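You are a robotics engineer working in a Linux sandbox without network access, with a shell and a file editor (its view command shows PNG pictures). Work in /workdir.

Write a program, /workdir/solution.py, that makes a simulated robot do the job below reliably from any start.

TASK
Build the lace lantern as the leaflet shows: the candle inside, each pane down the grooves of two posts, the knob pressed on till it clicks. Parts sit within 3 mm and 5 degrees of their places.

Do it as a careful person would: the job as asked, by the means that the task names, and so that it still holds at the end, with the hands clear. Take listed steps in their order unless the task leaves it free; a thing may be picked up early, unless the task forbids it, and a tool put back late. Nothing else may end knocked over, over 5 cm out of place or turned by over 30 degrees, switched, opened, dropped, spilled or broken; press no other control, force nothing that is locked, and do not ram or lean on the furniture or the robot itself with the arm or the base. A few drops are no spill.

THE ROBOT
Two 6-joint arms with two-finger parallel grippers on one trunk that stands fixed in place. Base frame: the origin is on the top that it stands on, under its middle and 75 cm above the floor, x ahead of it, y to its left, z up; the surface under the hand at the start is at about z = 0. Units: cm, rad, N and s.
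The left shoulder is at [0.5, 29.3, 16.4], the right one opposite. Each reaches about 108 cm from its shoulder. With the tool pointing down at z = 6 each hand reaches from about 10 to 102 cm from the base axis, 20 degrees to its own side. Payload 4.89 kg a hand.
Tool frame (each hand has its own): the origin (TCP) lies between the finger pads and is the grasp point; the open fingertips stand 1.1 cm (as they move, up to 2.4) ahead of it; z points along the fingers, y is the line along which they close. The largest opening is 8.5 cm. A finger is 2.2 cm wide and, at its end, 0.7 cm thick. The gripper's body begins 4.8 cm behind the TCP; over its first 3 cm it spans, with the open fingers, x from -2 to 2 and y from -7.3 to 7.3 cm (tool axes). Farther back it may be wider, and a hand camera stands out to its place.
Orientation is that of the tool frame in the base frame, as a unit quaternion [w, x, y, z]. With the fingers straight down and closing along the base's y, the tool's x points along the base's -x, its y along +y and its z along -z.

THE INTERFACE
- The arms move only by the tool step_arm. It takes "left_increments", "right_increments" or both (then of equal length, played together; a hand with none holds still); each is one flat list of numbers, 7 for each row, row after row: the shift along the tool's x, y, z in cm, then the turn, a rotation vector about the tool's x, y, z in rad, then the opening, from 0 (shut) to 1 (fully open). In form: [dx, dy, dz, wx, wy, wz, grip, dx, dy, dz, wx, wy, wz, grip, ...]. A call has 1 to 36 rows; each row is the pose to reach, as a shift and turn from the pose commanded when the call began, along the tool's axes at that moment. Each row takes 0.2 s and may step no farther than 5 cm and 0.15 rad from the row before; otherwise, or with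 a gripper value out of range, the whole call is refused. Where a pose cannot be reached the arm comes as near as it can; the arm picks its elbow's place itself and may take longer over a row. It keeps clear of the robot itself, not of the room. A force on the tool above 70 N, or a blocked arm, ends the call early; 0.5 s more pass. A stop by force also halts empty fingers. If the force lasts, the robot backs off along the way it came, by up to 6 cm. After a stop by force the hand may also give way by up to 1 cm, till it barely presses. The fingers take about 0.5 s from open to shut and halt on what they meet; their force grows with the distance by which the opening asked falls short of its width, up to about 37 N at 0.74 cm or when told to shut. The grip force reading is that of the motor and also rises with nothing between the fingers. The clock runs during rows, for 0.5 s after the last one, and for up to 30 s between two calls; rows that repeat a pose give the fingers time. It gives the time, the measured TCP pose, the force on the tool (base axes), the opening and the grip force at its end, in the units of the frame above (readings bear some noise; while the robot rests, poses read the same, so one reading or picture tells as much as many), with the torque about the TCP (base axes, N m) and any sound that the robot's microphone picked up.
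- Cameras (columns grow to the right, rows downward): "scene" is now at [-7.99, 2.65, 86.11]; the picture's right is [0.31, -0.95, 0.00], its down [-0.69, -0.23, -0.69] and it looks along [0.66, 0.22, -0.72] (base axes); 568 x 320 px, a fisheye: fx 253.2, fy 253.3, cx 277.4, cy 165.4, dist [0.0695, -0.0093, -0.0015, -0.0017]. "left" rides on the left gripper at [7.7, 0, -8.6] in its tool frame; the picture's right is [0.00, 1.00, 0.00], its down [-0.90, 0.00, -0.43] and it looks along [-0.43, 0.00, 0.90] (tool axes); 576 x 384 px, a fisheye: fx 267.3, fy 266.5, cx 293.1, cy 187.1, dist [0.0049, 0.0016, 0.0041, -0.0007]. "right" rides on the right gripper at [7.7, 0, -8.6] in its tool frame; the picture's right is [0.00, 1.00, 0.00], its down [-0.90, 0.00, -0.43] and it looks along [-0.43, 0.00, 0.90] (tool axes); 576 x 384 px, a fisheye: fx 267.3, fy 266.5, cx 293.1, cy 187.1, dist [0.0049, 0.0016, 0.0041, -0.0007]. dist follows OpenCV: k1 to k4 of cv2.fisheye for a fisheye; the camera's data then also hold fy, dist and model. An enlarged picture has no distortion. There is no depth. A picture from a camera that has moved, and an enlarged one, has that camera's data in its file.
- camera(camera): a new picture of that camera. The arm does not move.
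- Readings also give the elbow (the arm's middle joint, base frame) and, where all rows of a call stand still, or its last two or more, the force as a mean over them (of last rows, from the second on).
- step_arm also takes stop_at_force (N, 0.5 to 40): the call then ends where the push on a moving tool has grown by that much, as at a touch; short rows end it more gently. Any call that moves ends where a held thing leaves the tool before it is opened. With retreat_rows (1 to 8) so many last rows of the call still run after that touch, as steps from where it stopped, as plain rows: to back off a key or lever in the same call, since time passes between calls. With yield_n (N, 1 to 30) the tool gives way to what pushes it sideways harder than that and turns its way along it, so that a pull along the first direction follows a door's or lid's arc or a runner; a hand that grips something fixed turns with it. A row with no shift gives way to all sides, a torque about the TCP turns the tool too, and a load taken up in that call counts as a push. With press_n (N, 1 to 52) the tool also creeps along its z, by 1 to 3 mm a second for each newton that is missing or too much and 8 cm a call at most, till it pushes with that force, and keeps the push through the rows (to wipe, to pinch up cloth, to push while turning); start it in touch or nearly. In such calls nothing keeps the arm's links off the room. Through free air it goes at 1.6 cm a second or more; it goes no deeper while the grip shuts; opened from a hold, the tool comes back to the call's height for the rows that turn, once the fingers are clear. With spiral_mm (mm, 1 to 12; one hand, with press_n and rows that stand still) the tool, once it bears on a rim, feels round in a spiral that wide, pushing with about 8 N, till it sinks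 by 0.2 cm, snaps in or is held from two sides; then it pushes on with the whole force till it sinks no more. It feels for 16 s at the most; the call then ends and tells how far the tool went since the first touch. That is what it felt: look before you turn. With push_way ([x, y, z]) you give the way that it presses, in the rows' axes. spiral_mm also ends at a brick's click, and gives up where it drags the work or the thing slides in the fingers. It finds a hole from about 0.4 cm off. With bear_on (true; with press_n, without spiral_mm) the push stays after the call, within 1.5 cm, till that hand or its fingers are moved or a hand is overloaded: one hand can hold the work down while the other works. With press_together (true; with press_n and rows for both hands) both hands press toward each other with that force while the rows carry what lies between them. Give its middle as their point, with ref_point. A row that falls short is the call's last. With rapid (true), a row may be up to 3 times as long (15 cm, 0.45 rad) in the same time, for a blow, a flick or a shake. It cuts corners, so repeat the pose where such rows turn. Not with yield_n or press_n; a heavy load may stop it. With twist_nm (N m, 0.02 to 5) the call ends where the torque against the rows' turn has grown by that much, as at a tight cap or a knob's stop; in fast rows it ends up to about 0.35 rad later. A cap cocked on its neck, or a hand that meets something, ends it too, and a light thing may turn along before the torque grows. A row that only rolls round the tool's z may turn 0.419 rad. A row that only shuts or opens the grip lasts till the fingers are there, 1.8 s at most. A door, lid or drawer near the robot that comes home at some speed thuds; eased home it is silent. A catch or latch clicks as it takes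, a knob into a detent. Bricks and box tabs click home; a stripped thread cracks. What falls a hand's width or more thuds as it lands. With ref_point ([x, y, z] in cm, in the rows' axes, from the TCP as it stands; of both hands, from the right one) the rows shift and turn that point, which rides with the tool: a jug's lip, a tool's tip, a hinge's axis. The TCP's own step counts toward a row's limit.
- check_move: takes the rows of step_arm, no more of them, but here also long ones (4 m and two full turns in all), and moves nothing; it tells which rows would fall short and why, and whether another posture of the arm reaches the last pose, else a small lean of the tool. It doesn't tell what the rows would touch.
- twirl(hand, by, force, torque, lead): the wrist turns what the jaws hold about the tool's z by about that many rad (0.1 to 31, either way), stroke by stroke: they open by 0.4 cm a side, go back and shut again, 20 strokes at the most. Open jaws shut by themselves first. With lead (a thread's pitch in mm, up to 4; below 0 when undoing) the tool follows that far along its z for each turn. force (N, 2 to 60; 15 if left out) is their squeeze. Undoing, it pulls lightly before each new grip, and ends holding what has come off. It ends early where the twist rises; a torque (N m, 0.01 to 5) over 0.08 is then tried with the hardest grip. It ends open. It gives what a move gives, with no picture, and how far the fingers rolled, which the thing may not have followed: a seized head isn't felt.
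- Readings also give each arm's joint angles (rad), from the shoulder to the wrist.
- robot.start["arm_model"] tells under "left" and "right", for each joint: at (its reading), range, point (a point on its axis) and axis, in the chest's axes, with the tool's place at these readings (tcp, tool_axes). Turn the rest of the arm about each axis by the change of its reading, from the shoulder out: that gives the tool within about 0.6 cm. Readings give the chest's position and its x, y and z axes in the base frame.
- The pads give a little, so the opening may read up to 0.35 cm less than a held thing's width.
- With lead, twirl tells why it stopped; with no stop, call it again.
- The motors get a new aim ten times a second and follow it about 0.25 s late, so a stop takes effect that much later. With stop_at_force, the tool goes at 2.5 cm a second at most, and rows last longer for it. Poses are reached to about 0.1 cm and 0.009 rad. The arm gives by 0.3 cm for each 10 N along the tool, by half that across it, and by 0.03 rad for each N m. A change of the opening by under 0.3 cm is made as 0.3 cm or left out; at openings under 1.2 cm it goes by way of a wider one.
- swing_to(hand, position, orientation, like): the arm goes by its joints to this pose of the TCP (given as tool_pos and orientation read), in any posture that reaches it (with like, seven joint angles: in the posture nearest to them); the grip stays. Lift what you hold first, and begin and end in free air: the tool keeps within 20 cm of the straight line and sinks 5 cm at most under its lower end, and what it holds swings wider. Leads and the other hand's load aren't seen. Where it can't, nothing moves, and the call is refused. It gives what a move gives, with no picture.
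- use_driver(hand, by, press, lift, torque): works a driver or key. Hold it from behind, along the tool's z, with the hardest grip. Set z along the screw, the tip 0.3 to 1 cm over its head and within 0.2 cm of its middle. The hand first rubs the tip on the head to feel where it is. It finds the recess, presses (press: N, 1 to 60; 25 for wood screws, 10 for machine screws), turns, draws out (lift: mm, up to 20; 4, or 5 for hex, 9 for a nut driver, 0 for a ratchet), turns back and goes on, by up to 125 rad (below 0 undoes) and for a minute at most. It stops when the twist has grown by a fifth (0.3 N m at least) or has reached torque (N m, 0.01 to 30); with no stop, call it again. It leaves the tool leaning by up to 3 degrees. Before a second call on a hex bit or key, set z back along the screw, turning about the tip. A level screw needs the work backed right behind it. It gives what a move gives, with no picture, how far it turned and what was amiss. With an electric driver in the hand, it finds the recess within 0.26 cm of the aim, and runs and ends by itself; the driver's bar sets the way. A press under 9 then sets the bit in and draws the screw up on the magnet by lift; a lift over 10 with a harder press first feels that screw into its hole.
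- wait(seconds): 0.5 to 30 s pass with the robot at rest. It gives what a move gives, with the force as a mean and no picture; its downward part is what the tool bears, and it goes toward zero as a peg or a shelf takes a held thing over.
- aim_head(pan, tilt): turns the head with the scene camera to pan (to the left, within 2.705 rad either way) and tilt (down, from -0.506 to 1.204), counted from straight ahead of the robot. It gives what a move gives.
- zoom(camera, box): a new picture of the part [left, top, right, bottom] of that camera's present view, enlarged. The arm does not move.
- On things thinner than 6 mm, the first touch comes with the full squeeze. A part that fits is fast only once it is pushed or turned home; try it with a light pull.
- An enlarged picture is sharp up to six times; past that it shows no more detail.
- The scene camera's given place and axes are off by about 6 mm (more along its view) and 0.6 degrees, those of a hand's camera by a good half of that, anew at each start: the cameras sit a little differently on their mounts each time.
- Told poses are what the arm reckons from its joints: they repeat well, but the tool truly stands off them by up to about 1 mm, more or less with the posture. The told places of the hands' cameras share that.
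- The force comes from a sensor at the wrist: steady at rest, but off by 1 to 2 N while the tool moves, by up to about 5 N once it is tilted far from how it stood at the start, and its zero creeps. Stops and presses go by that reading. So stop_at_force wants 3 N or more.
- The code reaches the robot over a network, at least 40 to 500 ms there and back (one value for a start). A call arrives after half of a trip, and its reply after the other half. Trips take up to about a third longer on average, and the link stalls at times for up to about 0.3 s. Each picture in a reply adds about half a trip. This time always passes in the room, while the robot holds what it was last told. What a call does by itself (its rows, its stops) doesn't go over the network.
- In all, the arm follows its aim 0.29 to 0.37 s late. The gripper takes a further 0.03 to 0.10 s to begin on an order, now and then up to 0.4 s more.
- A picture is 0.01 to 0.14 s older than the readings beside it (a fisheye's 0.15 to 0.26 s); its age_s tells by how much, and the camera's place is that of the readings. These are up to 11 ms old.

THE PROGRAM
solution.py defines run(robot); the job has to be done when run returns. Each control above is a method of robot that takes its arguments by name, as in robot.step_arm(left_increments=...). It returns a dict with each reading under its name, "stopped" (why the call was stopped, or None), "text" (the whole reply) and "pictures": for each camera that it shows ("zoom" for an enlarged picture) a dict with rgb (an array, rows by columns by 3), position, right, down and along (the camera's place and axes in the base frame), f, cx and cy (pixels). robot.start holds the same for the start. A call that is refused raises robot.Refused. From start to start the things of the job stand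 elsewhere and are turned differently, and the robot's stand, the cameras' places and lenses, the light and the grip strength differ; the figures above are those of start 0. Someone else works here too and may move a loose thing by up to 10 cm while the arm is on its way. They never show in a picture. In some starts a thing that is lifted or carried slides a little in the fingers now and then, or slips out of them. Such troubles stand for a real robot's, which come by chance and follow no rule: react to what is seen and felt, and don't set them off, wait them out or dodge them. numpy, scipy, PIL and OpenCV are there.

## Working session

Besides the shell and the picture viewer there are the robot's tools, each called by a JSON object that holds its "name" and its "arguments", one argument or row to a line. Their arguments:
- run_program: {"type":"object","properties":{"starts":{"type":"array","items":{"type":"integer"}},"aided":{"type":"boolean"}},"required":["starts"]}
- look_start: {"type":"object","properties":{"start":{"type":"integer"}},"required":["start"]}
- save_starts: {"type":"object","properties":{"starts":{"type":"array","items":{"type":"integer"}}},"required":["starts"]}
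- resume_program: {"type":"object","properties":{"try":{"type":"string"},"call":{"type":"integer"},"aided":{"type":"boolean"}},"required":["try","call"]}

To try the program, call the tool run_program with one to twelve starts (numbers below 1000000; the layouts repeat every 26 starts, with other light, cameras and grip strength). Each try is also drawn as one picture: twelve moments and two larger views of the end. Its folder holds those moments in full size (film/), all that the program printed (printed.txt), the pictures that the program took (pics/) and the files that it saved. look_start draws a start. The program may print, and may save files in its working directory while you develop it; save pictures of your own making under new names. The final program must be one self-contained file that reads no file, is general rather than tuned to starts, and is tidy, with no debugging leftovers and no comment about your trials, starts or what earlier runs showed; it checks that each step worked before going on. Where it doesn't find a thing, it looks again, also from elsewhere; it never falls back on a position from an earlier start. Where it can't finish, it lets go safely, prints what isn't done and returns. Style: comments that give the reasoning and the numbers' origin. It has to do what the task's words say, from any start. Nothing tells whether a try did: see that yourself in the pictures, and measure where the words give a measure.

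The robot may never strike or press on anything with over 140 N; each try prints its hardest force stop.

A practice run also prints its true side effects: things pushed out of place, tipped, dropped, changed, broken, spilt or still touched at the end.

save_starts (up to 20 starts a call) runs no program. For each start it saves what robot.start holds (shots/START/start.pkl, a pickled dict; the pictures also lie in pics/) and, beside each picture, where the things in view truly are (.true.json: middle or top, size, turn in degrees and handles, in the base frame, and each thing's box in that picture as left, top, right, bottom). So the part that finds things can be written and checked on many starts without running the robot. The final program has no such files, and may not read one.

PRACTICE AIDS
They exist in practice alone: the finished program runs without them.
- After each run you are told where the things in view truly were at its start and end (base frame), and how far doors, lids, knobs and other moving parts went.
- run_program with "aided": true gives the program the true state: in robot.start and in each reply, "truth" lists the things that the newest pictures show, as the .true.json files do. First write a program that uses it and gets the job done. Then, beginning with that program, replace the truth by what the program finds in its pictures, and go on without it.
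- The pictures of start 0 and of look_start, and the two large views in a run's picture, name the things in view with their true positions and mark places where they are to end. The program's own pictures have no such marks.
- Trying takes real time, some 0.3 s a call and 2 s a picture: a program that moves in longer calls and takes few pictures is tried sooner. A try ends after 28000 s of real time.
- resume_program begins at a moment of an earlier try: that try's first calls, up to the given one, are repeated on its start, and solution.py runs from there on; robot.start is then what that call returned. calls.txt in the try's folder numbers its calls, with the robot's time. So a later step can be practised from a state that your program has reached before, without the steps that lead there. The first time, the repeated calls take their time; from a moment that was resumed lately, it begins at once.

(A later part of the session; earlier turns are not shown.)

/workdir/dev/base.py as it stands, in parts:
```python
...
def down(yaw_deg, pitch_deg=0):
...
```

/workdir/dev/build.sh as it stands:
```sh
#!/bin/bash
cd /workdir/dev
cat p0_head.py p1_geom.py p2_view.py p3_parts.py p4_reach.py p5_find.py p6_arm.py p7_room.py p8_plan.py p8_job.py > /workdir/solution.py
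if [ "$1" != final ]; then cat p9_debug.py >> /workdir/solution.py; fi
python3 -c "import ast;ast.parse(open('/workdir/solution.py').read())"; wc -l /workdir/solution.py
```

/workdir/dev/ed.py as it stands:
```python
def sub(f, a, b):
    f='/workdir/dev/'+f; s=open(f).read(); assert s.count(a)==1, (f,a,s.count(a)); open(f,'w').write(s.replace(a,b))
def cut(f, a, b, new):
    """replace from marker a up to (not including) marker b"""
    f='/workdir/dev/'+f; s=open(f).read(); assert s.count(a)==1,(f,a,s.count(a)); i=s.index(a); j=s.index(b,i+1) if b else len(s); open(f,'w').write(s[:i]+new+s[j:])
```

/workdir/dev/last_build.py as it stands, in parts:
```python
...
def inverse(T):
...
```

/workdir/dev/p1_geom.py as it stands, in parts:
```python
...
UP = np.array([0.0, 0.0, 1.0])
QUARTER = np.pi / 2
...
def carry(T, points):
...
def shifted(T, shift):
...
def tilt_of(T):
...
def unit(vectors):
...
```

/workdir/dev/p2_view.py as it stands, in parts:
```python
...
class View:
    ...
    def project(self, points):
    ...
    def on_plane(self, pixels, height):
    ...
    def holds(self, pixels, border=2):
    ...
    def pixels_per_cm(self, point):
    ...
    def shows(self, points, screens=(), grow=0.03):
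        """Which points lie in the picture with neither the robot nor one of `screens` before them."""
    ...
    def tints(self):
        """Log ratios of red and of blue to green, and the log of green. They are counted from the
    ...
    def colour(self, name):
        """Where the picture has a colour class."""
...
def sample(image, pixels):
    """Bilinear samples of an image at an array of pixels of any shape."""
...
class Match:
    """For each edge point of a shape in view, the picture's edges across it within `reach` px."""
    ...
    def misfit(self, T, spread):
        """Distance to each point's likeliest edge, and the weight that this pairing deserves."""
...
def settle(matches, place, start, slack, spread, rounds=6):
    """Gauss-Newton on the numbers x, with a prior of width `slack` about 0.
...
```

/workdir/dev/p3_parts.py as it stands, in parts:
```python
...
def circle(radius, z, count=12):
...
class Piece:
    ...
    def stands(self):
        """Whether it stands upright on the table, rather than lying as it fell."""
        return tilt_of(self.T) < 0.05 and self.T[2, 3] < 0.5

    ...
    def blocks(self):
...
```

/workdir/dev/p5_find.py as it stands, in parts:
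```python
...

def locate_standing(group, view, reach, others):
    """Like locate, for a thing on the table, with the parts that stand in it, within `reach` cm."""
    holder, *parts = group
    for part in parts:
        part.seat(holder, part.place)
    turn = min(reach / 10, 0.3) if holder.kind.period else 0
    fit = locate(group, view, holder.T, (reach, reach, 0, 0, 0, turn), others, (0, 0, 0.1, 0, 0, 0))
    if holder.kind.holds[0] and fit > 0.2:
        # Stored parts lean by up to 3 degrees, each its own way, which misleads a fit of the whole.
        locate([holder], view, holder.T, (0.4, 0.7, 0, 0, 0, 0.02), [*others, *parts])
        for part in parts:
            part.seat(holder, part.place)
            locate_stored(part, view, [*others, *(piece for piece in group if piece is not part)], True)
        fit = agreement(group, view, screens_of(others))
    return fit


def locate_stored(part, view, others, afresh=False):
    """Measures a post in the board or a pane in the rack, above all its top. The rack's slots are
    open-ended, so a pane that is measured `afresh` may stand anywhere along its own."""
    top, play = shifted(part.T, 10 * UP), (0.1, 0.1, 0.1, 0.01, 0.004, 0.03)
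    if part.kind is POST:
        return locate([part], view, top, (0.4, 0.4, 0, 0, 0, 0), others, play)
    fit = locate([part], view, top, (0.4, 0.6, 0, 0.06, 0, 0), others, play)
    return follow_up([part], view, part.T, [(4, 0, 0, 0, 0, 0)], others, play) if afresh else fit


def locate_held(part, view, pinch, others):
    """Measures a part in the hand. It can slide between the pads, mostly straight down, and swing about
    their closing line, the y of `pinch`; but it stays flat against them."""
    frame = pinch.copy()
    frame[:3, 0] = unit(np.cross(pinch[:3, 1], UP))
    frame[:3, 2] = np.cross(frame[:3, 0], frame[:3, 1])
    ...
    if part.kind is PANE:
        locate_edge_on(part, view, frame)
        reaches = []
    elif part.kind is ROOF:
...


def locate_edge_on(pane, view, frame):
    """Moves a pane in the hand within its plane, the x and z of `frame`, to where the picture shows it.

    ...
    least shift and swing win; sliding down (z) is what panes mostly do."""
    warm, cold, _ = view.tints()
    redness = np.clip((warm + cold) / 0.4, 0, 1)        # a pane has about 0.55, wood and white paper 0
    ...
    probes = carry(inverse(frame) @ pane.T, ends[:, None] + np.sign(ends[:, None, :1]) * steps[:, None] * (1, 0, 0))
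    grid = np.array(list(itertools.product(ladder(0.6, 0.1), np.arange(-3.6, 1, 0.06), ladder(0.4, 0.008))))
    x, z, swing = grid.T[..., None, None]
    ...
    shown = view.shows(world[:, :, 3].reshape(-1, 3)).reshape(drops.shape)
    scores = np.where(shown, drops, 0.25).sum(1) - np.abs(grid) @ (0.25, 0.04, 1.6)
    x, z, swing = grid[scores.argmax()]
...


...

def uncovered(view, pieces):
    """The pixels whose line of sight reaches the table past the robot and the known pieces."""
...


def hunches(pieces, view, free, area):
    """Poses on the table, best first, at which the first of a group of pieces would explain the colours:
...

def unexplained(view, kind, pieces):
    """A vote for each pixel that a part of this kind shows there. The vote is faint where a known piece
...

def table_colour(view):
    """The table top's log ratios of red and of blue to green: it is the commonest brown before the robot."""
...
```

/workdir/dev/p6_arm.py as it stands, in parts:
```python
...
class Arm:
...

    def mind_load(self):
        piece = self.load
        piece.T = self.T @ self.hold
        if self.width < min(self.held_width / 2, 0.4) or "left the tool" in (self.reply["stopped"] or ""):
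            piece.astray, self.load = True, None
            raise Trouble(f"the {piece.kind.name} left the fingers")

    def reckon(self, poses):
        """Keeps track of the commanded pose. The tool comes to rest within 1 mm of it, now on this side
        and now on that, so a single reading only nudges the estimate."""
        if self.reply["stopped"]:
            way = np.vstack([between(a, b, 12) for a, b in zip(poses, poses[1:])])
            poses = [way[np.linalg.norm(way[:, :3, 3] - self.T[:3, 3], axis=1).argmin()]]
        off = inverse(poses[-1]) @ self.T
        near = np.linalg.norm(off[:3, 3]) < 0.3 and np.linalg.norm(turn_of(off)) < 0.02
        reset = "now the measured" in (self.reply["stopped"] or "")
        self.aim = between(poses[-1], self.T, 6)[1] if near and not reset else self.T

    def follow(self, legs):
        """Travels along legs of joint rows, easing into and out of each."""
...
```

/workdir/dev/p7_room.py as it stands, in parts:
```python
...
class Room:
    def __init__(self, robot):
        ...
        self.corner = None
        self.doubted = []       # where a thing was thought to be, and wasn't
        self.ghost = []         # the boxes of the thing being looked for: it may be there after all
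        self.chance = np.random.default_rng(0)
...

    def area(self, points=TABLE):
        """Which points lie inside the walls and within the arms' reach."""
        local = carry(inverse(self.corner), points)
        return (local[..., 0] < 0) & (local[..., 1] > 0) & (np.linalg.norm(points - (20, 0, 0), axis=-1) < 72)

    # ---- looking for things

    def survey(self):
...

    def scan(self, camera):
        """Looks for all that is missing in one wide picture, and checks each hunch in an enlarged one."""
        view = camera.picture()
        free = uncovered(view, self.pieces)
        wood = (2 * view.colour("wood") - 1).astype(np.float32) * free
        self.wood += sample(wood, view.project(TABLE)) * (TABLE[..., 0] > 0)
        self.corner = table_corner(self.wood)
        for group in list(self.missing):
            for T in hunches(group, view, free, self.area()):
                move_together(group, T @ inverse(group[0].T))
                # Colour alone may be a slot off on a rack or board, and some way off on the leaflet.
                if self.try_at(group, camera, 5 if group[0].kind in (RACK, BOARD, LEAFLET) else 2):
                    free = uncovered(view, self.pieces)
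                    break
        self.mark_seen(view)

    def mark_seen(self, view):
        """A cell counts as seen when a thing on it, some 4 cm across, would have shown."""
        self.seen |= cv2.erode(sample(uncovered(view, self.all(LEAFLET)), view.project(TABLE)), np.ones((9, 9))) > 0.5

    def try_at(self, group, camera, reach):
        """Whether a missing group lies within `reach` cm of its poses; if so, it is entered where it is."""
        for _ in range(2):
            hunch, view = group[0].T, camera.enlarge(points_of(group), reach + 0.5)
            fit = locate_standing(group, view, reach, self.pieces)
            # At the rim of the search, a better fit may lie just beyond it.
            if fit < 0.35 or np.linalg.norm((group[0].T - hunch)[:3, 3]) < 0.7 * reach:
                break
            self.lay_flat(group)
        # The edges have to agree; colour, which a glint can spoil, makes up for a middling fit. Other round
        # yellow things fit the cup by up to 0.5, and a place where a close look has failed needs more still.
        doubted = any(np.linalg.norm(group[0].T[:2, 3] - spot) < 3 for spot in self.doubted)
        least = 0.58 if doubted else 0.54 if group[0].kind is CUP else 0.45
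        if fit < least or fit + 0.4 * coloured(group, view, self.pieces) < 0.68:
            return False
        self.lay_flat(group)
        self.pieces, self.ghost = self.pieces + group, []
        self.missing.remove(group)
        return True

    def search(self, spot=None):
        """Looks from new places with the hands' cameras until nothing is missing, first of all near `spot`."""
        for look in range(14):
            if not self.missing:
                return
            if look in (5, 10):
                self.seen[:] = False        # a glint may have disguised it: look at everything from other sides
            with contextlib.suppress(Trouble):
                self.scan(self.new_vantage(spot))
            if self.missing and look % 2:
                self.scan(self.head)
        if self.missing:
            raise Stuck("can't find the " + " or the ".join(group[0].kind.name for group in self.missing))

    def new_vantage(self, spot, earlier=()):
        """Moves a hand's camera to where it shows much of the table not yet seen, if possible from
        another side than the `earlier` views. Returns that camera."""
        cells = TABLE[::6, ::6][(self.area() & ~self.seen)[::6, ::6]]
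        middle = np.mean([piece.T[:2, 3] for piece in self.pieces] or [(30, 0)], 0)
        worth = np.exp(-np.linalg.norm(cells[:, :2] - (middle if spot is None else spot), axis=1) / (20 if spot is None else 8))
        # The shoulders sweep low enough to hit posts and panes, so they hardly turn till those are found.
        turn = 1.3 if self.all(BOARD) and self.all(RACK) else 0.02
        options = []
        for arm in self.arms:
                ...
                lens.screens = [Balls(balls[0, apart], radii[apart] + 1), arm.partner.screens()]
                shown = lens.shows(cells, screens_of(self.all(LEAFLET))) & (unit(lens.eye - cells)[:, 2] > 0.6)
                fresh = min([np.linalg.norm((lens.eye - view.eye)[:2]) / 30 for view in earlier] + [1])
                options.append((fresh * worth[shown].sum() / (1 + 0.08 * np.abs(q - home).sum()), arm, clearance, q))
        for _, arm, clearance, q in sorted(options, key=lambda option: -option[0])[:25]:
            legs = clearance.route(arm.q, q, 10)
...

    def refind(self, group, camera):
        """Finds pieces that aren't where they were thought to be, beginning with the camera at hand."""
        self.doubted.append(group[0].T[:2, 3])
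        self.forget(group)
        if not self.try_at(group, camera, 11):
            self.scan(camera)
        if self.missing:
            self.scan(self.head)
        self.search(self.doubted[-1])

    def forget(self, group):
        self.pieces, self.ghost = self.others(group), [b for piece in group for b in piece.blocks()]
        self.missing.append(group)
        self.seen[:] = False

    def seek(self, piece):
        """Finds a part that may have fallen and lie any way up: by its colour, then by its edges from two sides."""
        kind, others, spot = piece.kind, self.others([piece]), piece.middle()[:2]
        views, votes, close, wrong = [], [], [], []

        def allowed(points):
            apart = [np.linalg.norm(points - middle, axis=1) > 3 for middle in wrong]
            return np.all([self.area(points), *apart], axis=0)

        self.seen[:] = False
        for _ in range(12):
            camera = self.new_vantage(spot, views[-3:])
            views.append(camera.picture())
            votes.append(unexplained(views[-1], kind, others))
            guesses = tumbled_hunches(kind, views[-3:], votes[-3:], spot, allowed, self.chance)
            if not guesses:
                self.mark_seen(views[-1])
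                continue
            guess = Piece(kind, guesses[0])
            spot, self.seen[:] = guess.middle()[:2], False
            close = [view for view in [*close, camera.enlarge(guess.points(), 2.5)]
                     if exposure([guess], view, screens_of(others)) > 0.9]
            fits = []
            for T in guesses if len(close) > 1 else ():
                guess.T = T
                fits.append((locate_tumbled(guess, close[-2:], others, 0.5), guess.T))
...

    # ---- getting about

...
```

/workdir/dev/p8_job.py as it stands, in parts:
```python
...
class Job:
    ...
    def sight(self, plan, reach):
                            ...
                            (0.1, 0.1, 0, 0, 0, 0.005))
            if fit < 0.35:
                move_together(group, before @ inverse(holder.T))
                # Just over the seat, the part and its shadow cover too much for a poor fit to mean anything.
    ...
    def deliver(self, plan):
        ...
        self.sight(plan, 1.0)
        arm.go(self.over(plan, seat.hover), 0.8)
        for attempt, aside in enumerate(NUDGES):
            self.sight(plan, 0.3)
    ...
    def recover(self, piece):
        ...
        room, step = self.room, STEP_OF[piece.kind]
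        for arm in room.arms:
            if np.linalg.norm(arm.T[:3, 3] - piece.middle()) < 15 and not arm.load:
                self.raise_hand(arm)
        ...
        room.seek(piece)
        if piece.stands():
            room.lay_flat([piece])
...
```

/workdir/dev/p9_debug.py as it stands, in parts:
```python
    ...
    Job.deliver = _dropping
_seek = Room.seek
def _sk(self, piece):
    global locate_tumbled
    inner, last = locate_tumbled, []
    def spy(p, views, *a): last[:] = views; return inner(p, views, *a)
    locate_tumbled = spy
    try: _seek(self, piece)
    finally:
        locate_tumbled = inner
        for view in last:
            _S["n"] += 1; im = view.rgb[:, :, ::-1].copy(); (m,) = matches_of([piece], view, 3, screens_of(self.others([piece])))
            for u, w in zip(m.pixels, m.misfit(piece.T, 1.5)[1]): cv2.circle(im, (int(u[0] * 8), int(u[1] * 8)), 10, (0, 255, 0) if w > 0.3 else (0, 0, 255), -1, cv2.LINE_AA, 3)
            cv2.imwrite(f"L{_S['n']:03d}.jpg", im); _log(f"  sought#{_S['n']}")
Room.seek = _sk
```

```bash
cd /workdir/dev; mkdir -p old3; cp p*.py old3/; python3 - <<'E'
from ed import *
# ---- finding
cut('p5_find.py','def locate_standing(','def locate_held(','''def locate_standing(group, view, reach, others):
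    """Like locate, for a thing on the table, with the parts that stand in it, within `reach` cm."""
    holder, *parts = group
    for part in parts:
        part.seat(holder, part.place)
    turn = min(reach / 10, 0.3) if holder.kind.period else 0
    fit = locate(group, view, holder.T, (reach, reach, 0, 0, 0, turn), others, (0, 0, 0.1, 0, 0, 0))
    if holder.kind.holds[0] and fit > 0.15:
        # Stored parts lean by up to 3 degrees, each its own way, and a pane may stand anywhere along
        # its open-ended slot. Both mislead a fit of the whole, so each is then fitted by itself.
        reaches = [(along, 0.7, 0, 0, 0, 0.02) for along in ((0.4, 4) if holder.kind is RACK else (0.7,))]
        follow_up([holder], view, holder.T, reaches, [*others, *parts], (0.2, 0.2, 0, 0, 0, 0.01))
        for part in parts:
            part.seat(holder, part.place)
            locate_stored(part, view, [*others, *(piece for piece in group if piece is not part)])
        fit = agreement(group, view, screens_of(others))
    return fit


def locate_stored(part, view, others):
    """Measures a post in the board or a pane in the rack, above all its top."""
    top, play = shifted(part.T, 10 * UP), (0.1, 0.1, 0.1, 0.01, 0.004, 0.03)
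    if part.kind is POST:
        return locate([part], view, top, (0.4, 0.4, 0, 0, 0, 0), others, play)
    locate([part], view, top, (0.4, 0.6, 0, 0.06, 0, 0), others, play)
    if abs(carry(inverse(part.T), view.eye)[1]) > 2:
        return follow_up([part], view, part.T, [(4, 0, 0, 0, 0, 0)], others, play)
    locate_edge_on(part, view, part.T, [ladder(4, 0.05), [0], [0]], (0.02, 0, 0))
    return locate([part], view, shifted(part.T, 10 * UP), (0.1, 0.4, 0, 0.05, 0, 0), others, play)


''')
sub('p5_find.py','''        locate_edge_on(part, view, frame)
''','''        locate_edge_on(part, view, frame, [ladder(0.6, 0.1), np.arange(-3.6, 1, 0.06), ladder(0.4, 0.008)],
                       (0.25, 0.04, 1.6))
''')
cut('p5_find.py','def locate_edge_on(','    warm, cold, _ = view.tints()','''def locate_edge_on(pane, view, frame, ranges, costs):
    """Moves a pane within its plane to where a camera in that plane shows it: as a red stripe, whose
    two ends are corners.

    `ranges` list the shifts along x and z of `frame` and the swings about its y to try. Two corners leave
    one of these free, so each has its cost per cm or rad."""
''')
sub('p5_find.py','''np.array(list(itertools.product(ladder(0.6, 0.1), np.arange(-3.6, 1, 0.06), ladder(0.4, 0.008))))''','np.array(list(itertools.product(*ranges)))')
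sub('p5_find.py','np.abs(grid) @ (0.25, 0.04, 1.6)','np.abs(grid) @ costs')
cut('p5_find.py','def unexplained(','def table_colour(','''def unexplained(view, kind, pieces, on_table):
    """A vote for each pixel that a part of this kind shows there, from -1 to 1. It is faint where a
    known piece has the same colour or may hide the part, and nil where the table isn't behind it."""
    alike = [piece for piece in pieces
             if piece.kind is LEAFLET or piece.kind.colour == kind.colour and not piece.kind.holds[0]]
    mask = view.colour(kind.colour).astype(np.float32)
    votes = mask * (0.1 + 0.9 * uncovered(view, alike)) - (1 - mask) * (0.4 + 0.6 * uncovered(view, pieces))
    return cv2.GaussianBlur(votes * uncovered(view, [], on_table), (0, 0), 1.0)


def surface(kind, chance):
    """Points spread evenly over a part, counted from its middle, and the outward normals there."""
    def depths(points):
        return [solid.offsets - points @ solid.normals.T for solid in kind.shape.solids]

    points = chance.uniform(kind.points.min(0), kind.points.max(0), (30000, 3))
    found = []
    for solid, depth in zip(kind.shape.solids, depths(points)):
        shell = (depth.min(1) > 0) & (depth.min(1) < 0.1)
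        found.append(np.c_[points[shell], solid.normals[depth[shell].argmin(1)]])
    found = chance.permutation(np.vstack(found))
    outer = np.max([depth.min(1) for depth in depths(found[:, :3] + 0.2 * found[:, 3:])], 0) < 0
    return found[outer, :3][:120] - kind.height / 2 * UP, found[outer, 3:][:120]


def relief(pieces):
    """For each cell of the table, the height at which something that falls there comes to rest."""
    heights = np.zeros(TABLE.shape[:2], np.float32)
    for T, half in (b for piece in pieces if piece.kind is not LEAFLET for b in piece.blocks()):
        corners = carry(T, half * list(itertools.product((-1, 1), repeat=3)))
        hull = cv2.convexHull(np.rint((corners - TABLE[0, 0])[:, 1::-1] / CELL).astype(np.int32))
        heights = np.maximum(heights, cv2.fillConvexPoly(np.zeros_like(heights), hull, float(corners[:, 2].max())))
    return heights


def tumbled_hunches(kind, looks, heights, spot, allowed, chance):
    """Poses, best first, in which a part that fell near `spot` would explain the votes in all `looks`.

    Random poses are drawn along the lines of sight to the part's colour: upright, on the side or upside
    down. The best of each sort are improved by ever smaller random changes. `allowed` tests positions."""
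    points, normals = surface(kind, chance)

    def score(positions, turns):
        axes = turns.as_matrix()
        world = positions[:, None] + points @ axes.transpose(0, 2, 1)
        total = 0
        for view, votes in looks:
            # Weighted so, the sum runs over the part's silhouette, which on average is a quarter of its surface.
            facing = np.maximum(np.einsum("nij,ni->nj", axes, unit(view.eye - positions)) @ normals.T, 0)
            total += 4 * np.mean(facing * sample(votes, view.project(world)), 1) / len(looks)
        # It has to rest on something, and can't be inside anything.
        over = world[..., 2] - sample(heights, (world - TABLE[0, 0])[..., 1::-1] / CELL)
        afloat = np.clip(np.abs(over).min(1) - (1.0 if kind is ROOF else 0.2), 0, 3)
        inside = np.mean(np.clip(-over, 0, 1), 1) + 0.3 * np.maximum(-world[..., 2].min(1), 0)
        return total - 0.15 * afloat - inside - 0.004 * np.linalg.norm(positions[:, :2] - spot, axis=1)

    seeds = [np.zeros((0, 3))]
    for view, votes in looks:
        pixels = np.argwhere(votes > 0.5)[:, ::-1]
        if len(pixels):
            lifts = chance.uniform(0, kind.height / 2 + 1, 2000) + np.maximum(chance.uniform(-20, 20, 2000), 0)
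            aside = chance.normal(0, 4 if kind is FRAME else 0.3, (2000, 3)) * (1, 1, 0)    # a frame's middle is empty
            seeds.append(view.on_plane(chance.choice(pixels, 2000), lifts) + aside)
    seeds, found = np.vstack(seeds), []
    seeds = seeds[allowed(seeds)]
    for tip in (0, QUARTER, np.pi)[:2 if kind is FRAME else 3] if len(seeds) else ():
        spins = chance.integers(4, size=len(seeds)) * QUARTER, chance.uniform(0, 2 * np.pi, len(seeds))
        turns = Rotation.from_euler("zyz", np.c_[spins[0], np.full(len(seeds), tip), spins[1]])
        best = np.argsort(-score(seeds, turns))[:10]
        positions, turns = seeds[best], turns[best]
        for size in np.geomspace(1, 0.06, 20):
            steps = chance.normal(0, size, (len(best), 30, 6)) * (0.8, 0.8, 0.5, 0.12, 0.12, 0.25)
            steps[:, 0] = 0
            moved = (positions[:, None] + steps[..., :3]).reshape(-1, 3)
            turned = Rotation.from_rotvec(steps[..., 3:].reshape(-1, 3)) * turns[np.repeat(np.arange(len(best)), 30)]
            scores = score(moved, turned).reshape(len(best), 30)
            winners = scores.argmax(1) + 30 * np.arange(len(best))
            positions, turns = moved[winners], turned[winners]
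        found += [(value, pose(position, turn) @ pose(-kind.height / 2 * UP))
                  for value, position, turn in zip(scores.max(1), positions, turns.as_rotvec())]
    return [T for value, T in sorted(found, key=lambda entry: -entry[0]) if value > 0.15]


def locate_tumbled(piece, views, others, reach):
    """Fits all six freedoms of a part, from up to `reach` cm off, to several views. Returns the worst view's fit."""
    first, frame, around = piece.T, pose(piece.middle()), screens_of(others)

    def place(x):
        piece.T = frame @ pose(x[:3], x[3:]) @ inverse(frame) @ first
        return [piece.T] * len(views)

    scale, x = np.mean([view.pixels_per_cm(frame[:3, 3]) for view in views]), np.zeros(6)
    for spread in np.geomspace(max(0.6 * reach * scale, 1.5), np.hypot(0.7, 0.02 * scale), 5):
        place(x)
        matches = [Match(view, piece.kind.shape, piece.T, 2 * spread + 1.5, around) for view in views]
        x, _ = settle(matches, place, x, np.repeat([reach, reach / 2], 3), spread, 3)
    return min(agreement([piece], view, around) for view in views)


''')
cut('p5_find.py','def uncovered(','def hunches(','''def uncovered(view, pieces, on_table=None):
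    """The pixels whose line of sight gets down past the robot and the known pieces, to a point `on_table`."""
    pixels = np.stack(np.meshgrid(*(np.arange(1, size, 3.0) for size in view.size)), -1)
    points = view.on_plane(pixels.reshape(-1, 2), 0)
    free = view.shows(points, screens_of(pieces), 0.4) & (on_table is None or on_table(points))
    free = cv2.resize(free.reshape(pixels.shape[:2]).astype(np.float32), tuple(map(int, view.size)),
                      interpolation=cv2.INTER_NEAREST)
    return np.pad(free[1:-1, 1:-1], 1)


''')
# ---- room
sub('p7_room.py','''        self.doubted = []       # where a thing was thought to be, and wasn't
''','''        self.unsure = []        # groups seen only in part or by the head's camera, which errs by up to 2 cm
        self.doubted = []       # where a thing was thought to be, and wasn't
''')
cut('p7_room.py','    def area(self','    # ---- looking for things','''    def area(self, points=TABLE):
        """Which points lie over the table and within the arms' reach. It ends at the walls and just behind the arms."""
        local, roots = (carry(inverse(self.corner), p) for p in (points, [arm.linkage.root for arm in self.arms]))
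        inside = (local[..., 0] < 0) & (local[..., 1] > 0) & (local[..., 0] > roots[:, 0].min() - 8)
        return inside & (np.linalg.norm(points - (20, 0, 0), axis=-1) < 72)

''')
cut('p7_room.py','    def scan(self','    def mark_seen(','''    def scan(self, camera):
        """Looks for all that is missing in one wide picture, and checks each hunch in an enlarged one."""
        view = camera.picture()
        for group in list(self.unsure) if camera.arm else ():
            if self.in_plain_view(group, view):
                self.forget(group)
                if not self.try_at(group, camera, 5 if group[0].kind is RACK else 2.5):
                    self.doubted.append(group[0].T[:2, 3])
                    self.seen[:] = False
        free = uncovered(view, self.pieces)
        wood = (2 * view.colour("wood") - 1).astype(np.float32) * free
        self.wood += sample(wood, view.project(TABLE)) * (TABLE[..., 0] > 0)
        self.corner = table_corner(self.wood)
        for group in list(self.missing):
            for T in hunches(group, view, free, self.area()):
                move_together(group, T @ inverse(group[0].T))
                # Colour alone may be a slot off on a rack or board, and some way off on the leaflet.
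                if self.try_at(group, camera, 5 if group[0].kind in (RACK, BOARD, LEAFLET) else 2):
                    free = uncovered(view, self.pieces)
                    break
        self.mark_seen(view)

    def in_plain_view(self, group, view):
        """Whether a view shows nearly all of a group, and steeply enough to tell where it stands."""
        points = points_of(group)
        return view.shows(points, screens_of(self.others(group))).mean() > 0.8 and unit(view.eye - points.mean(0))[2] > 0.55

''')
cut('p7_room.py','        # The edges have to agree;','    def new_vantage(','''        # The edges have to agree; colour, which a glint can spoil, makes up for a middling fit. Other round
        # yellow things fit the cup by up to 0.5, and a place where a close look has failed needs more still.
        doubted = any(np.linalg.norm(group[0].T[:2, 3] - spot) < 3 for spot in self.doubted)
        least = 0.54 if group[0].kind is CUP or doubted and group[0].kind is not KNOB else 0.45
        print(f"   try {group[0].kind.name} {camera.name} fit {fit:.2f} plain {self.in_plain_view(group, view)} at {group[0].T[:2, 3]}")
        if fit < least or fit < 0.58 and fit + 0.4 * coloured(group, view, self.pieces) < 0.68:
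            return False
        self.lay_flat(group)
        if group[0].kind is not LEAFLET and not (camera.arm and self.in_plain_view(group, view)):
            self.unsure.append(group)
        self.pieces, self.ghost = self.pieces + group, []
        self.missing.remove(group)
        return True

    def search(self, spot=None):
        """Looks from new places with the hands' cameras until everything has been seen well, first of all
        near `spot`. What no such look takes in is left to the close look before it is handled."""
        views = []
        for look in range(16):
            if not self.missing and (not self.unsure or look > 7):
                break
            if look in (6, 11):
                self.seen[:] = False        # a glint may have disguised it: look at everything from other sides
            with contextlib.suppress(Trouble):
                camera = self.new_vantage(spot, views[-2:])
                self.scan(camera)
                views.append(camera.wide.eye)
            if self.missing and look % 2:
                self.scan(self.head)
        self.unsure = []
        if self.missing:
            raise Stuck("can't find the " + " or the ".join(group[0].kind.name for group in self.missing))

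''')
cut('p7_room.py','    def new_vantage(','        # The shoulders sweep','''    def new_vantage(self, spot, earlier):
        """Moves a hand's camera to where it shows much of what is unsure and of the table not yet seen,
        if possible away from the `earlier` places. Returns that camera."""
        cells = TABLE[::6, ::6][(self.area() & ~self.seen & bool(self.missing))[::6, ::6]]
        middle = np.mean([piece.T[:2, 3] for piece in self.pieces] or [(30, 0)], 0) if spot is None else spot
        worth = np.exp(-np.linalg.norm(cells[:, :2] - middle, axis=1) / (20 if spot is None else 8))
        worth *= 3 / max(worth.sum(), 1e-9)
        corners = [list(itertools.product(*zip(points.min(0), points.max(0)))) for points in map(points_of, self.unsure)]
        targets = np.vstack([cells, *corners])
''')
cut('p7_room.py','                shown = lens.shows(cells','        for _, arm, clearance, q in sorted(options','''                shown = lens.shows(targets, screens_of(self.all(LEAFLET))) & (unit(lens.eye - targets)[:, 2] > 0.6)
                gain = worth @ shown[:len(cells)] + np.sum(shown[len(cells):].reshape(-1, 8).mean(1) ** 4)
                fresh = min([np.linalg.norm((lens.eye - eye)[:2]) / 30 for eye in earlier] + [1])
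                options.append((fresh * gain / (1 + 0.08 * np.abs(q - home).sum()), arm, clearance, q))
''')
cut('p7_room.py','    def refind(self','    # ---- getting about','''    def refind(self, group, camera):
        """Finds pieces that aren't where they were thought to be, beginning with the camera at hand."""
        self.doubted.append(group[0].T[:2, 3])
        self.forget(group)
        self.seen[:] = False
        if not self.try_at(group, camera, 11):
            self.scan(camera)
        if self.missing:
            self.scan(self.head)
        self.search(self.doubted[-1])

    def forget(self, group):
        self.pieces, self.ghost = self.others(group), [b for piece in group for b in piece.blocks()]
        self.unsure = [other for other in self.unsure if other[0] is not group[0]]
        self.missing.append(group)

    def seek(self, piece, camera):
        """Finds a part that may have fallen and lie any way up: by its colour, then by its edges from two
        sides. The first look is with `camera`, where that is."""
        kind, others, spot = piece.kind, self.others([piece]), piece.middle()[:2]
        heights, wide, close, wrong = relief(others), [], [], []

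        def allowed(points):
            apart = [np.linalg.norm(points - middle, axis=1) > 3 for middle in wrong]
            return np.all([self.area(points), *apart], axis=0)

        def guesses(looks):
            return [Piece(kind, T) for T in tumbled_hunches(kind, looks, heights, spot, allowed, self.chance)]

        self.seen[:] = False
        for look in range(14):
            if look:
                camera = self.new_vantage(spot, [view.eye for view, _ in wide[-2:]], True)
            view = camera.picture()
            wide.append((view, unexplained(view, kind, others, self.area)))
            rough = guesses(wide[-1:])
            if not rough:
                self.mark_seen(view)
                continue
            spot, self.seen[:] = rough[0].middle()[:2], False
            view = camera.enlarge(rough[0].points(), 3)
            close.append((view, unexplained(view, kind, others, self.area)))
            close = [(view, votes) for view, votes in close if view.shows(rough[0].points()).mean() > 0.6]
            if len(close) < 2:
                continue
            views = [view for view, _ in close[-2:]]
            fits = [(locate_tumbled(guess, views, others, 0.4), guess.T) for guess in guesses(close[-2:])]
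            fit, T = max(fits, key=lambda entry: entry[0], default=(0, None))
            print(f"   seek {kind.name} close {len(close)} fit {fit:.2f} {_fmt(rough[0].T)} {T is not None and _fmt(T)}")
            if fit > 0.42:
                piece.T, piece.holder, piece.astray = T, None, False
                return
            if len(close) > 3:
                wrong, close = wrong + [rough[0].middle()], []
        raise Stuck(f"can't find the {kind.name} again")

''')
sub('p7_room.py','[view.eye for view, _ in wide[-2:]], True)','[view.eye for view, _ in wide[-2:]])')
sub('p7_room.py','''        cells = TABLE[::6, ::6][(self.area() & ~self.seen & bool(self.missing))[::6, ::6]]''','''        cells = TABLE[::6, ::6][(self.area() & ~self.seen & bool(self.missing or not self.unsure))[::6, ::6]]''')
# ---- arm
cut('p6_arm.py','    def mind_load(self','    def reckon(','''    def mind_load(self):
        """Keeps track of the part in the hand. If it slips out, the fingers may yet catch a thin tip on its top."""
        piece = self.load
        piece.T = self.T @ self.hold
        if self.width > 0.6 * self.held_width and "left the tool" not in (self.reply["stopped"] or ""):
            return
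        self.note(self.robot.wait(seconds=1.0))
        print(f"   slipped, width {self.width}")
        if self.width < 0.15:
            piece.astray, self.load = True, None
            raise Trouble(f"the {piece.kind.name} left the fingers")
        if self.width < 0.6 * self.held_width:
            # The kit's tips are about 1 cm tall; the next look at the hand measures how far it has really sunk.
            sunk = piece.points()[:, 2].max() - carry(self.T, fingertip(self.width) * UP)[2] - 0.8
            piece.T, self.held_width = shifted(piece.T, -sunk * UP), self.width
            self.hold = inverse(self.T) @ piece.T
        raise Trouble(f"the {piece.kind.name} has slid in the fingers")

''')
# ---- job
sub('p8_job.py','''            if fit < 0.35:
                move_together''','''            # The lantern fits by 0.46 or more where it is, and by up to 0.38 along two of its edges alone.
            if fit < 0.42:
                move_together''')
sub('p8_job.py','''        arm.go(self.over(plan, seat.hover), 0.8)
''','''        if arm.feel(self.over(plan, seat.hover), 10, 0.5):
            arm.go(shifted(arm.aim, 2 * UP))
            raise Trouble(f"the {piece.kind.name} met something above its seat")
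        arm.go(self.over(plan, seat.hover))
''')
cut('p8_job.py','        for arm in room.arms:\n            if np.linalg.norm(arm.T[:3, 3] - piece.middle())','        if piece.stands():','''        arm = min(room.arms, key=lambda arm: np.linalg.norm(arm.T[:3, 3] - piece.middle()))
        if not arm.load:
            self.raise_hand(arm)
            arm.grip(step.opening)
        piece.holder = None
        room.seek(piece, arm.camera)
''')
sub('p3_parts.py','tilt_of(self.T) < 0.05 and self.T[2, 3] < 0.5','tilt_of(self.T) < 0.06 and self.T[2, 3] < 0.7')
sub('p9_debug.py','def _sk(self, piece):','def _sk(self, piece, camera):')
sub('p9_debug.py','try: _seek(self, piece)','try: _seek(self, piece, camera)')
E
./build.sh
```

```text
2399 /workdir/solution.py
```

```bash
cd /workdir/dev; python3 - <<'E'
from ed import *
cut('p9_debug.py','_seek = Room.seek','Room.seek = _sk','''_seek = Room.seek
class _PV(_P):
    def persistent_id(self, o):
        if isinstance(o, np.ndarray) and o.dtype == np.uint8: return None
        return _P.persistent_id(self, o)
def _sk(self, piece, camera):
    global locate_tumbled, unexplained
    inner, last, un, every, lost = locate_tumbled, [], unexplained, [], piece.T
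    def spy(p, views, *a): last[:] = views; return inner(p, views, *a)
    def spy2(view, *a): every.append(copy.copy(view)); return un(view, *a)
    locate_tumbled, unexplained = spy, spy2
    try: _seek(self, piece, camera); _log(f"SOUGHT {piece.kind.name} {_fmt(piece.T)} true tilt {np.degrees(tilt_of(piece.T)):.0f} middle {piece.middle()} looks {len(every)}")
    finally:
        locate_tumbled, unexplained = inner, un
        with open(f"seek_{_S['calls']}.pkl", "wb") as f: _PV(f).dump((self, piece, lost, every))
        for view in last:
            _S["n"] += 1; im = view.rgb[:, :, ::-1].copy(); (m,) = matches_of([piece], view, 3, screens_of(self.others([piece])))
            for u, w in zip(m.pixels, m.misfit(piece.T, 1.5)[1]): cv2.circle(im, (int(u[0] * 8), int(u[1] * 8)), 10, (0, 255, 0) if w > 0.3 else (0, 0, 255), -1, cv2.LINE_AA, 3)
            cv2.imwrite(f"L{_S['n']:03d}.jpg", im); _log(f"  sought#{_S['n']}")
''')
E
echo "frame roof knob" > drop.txt; ./build.sh; python3 t_plan.py 6 | tail -3
```

```text
2405 /workdir/solution.py
6 l cuL0.50 caL poL poL poL poL paL paL paL paL frL knL0.25 | roof [ 30.1 -59. ] -> right [26.  27.5] lean 0.00 2s
```

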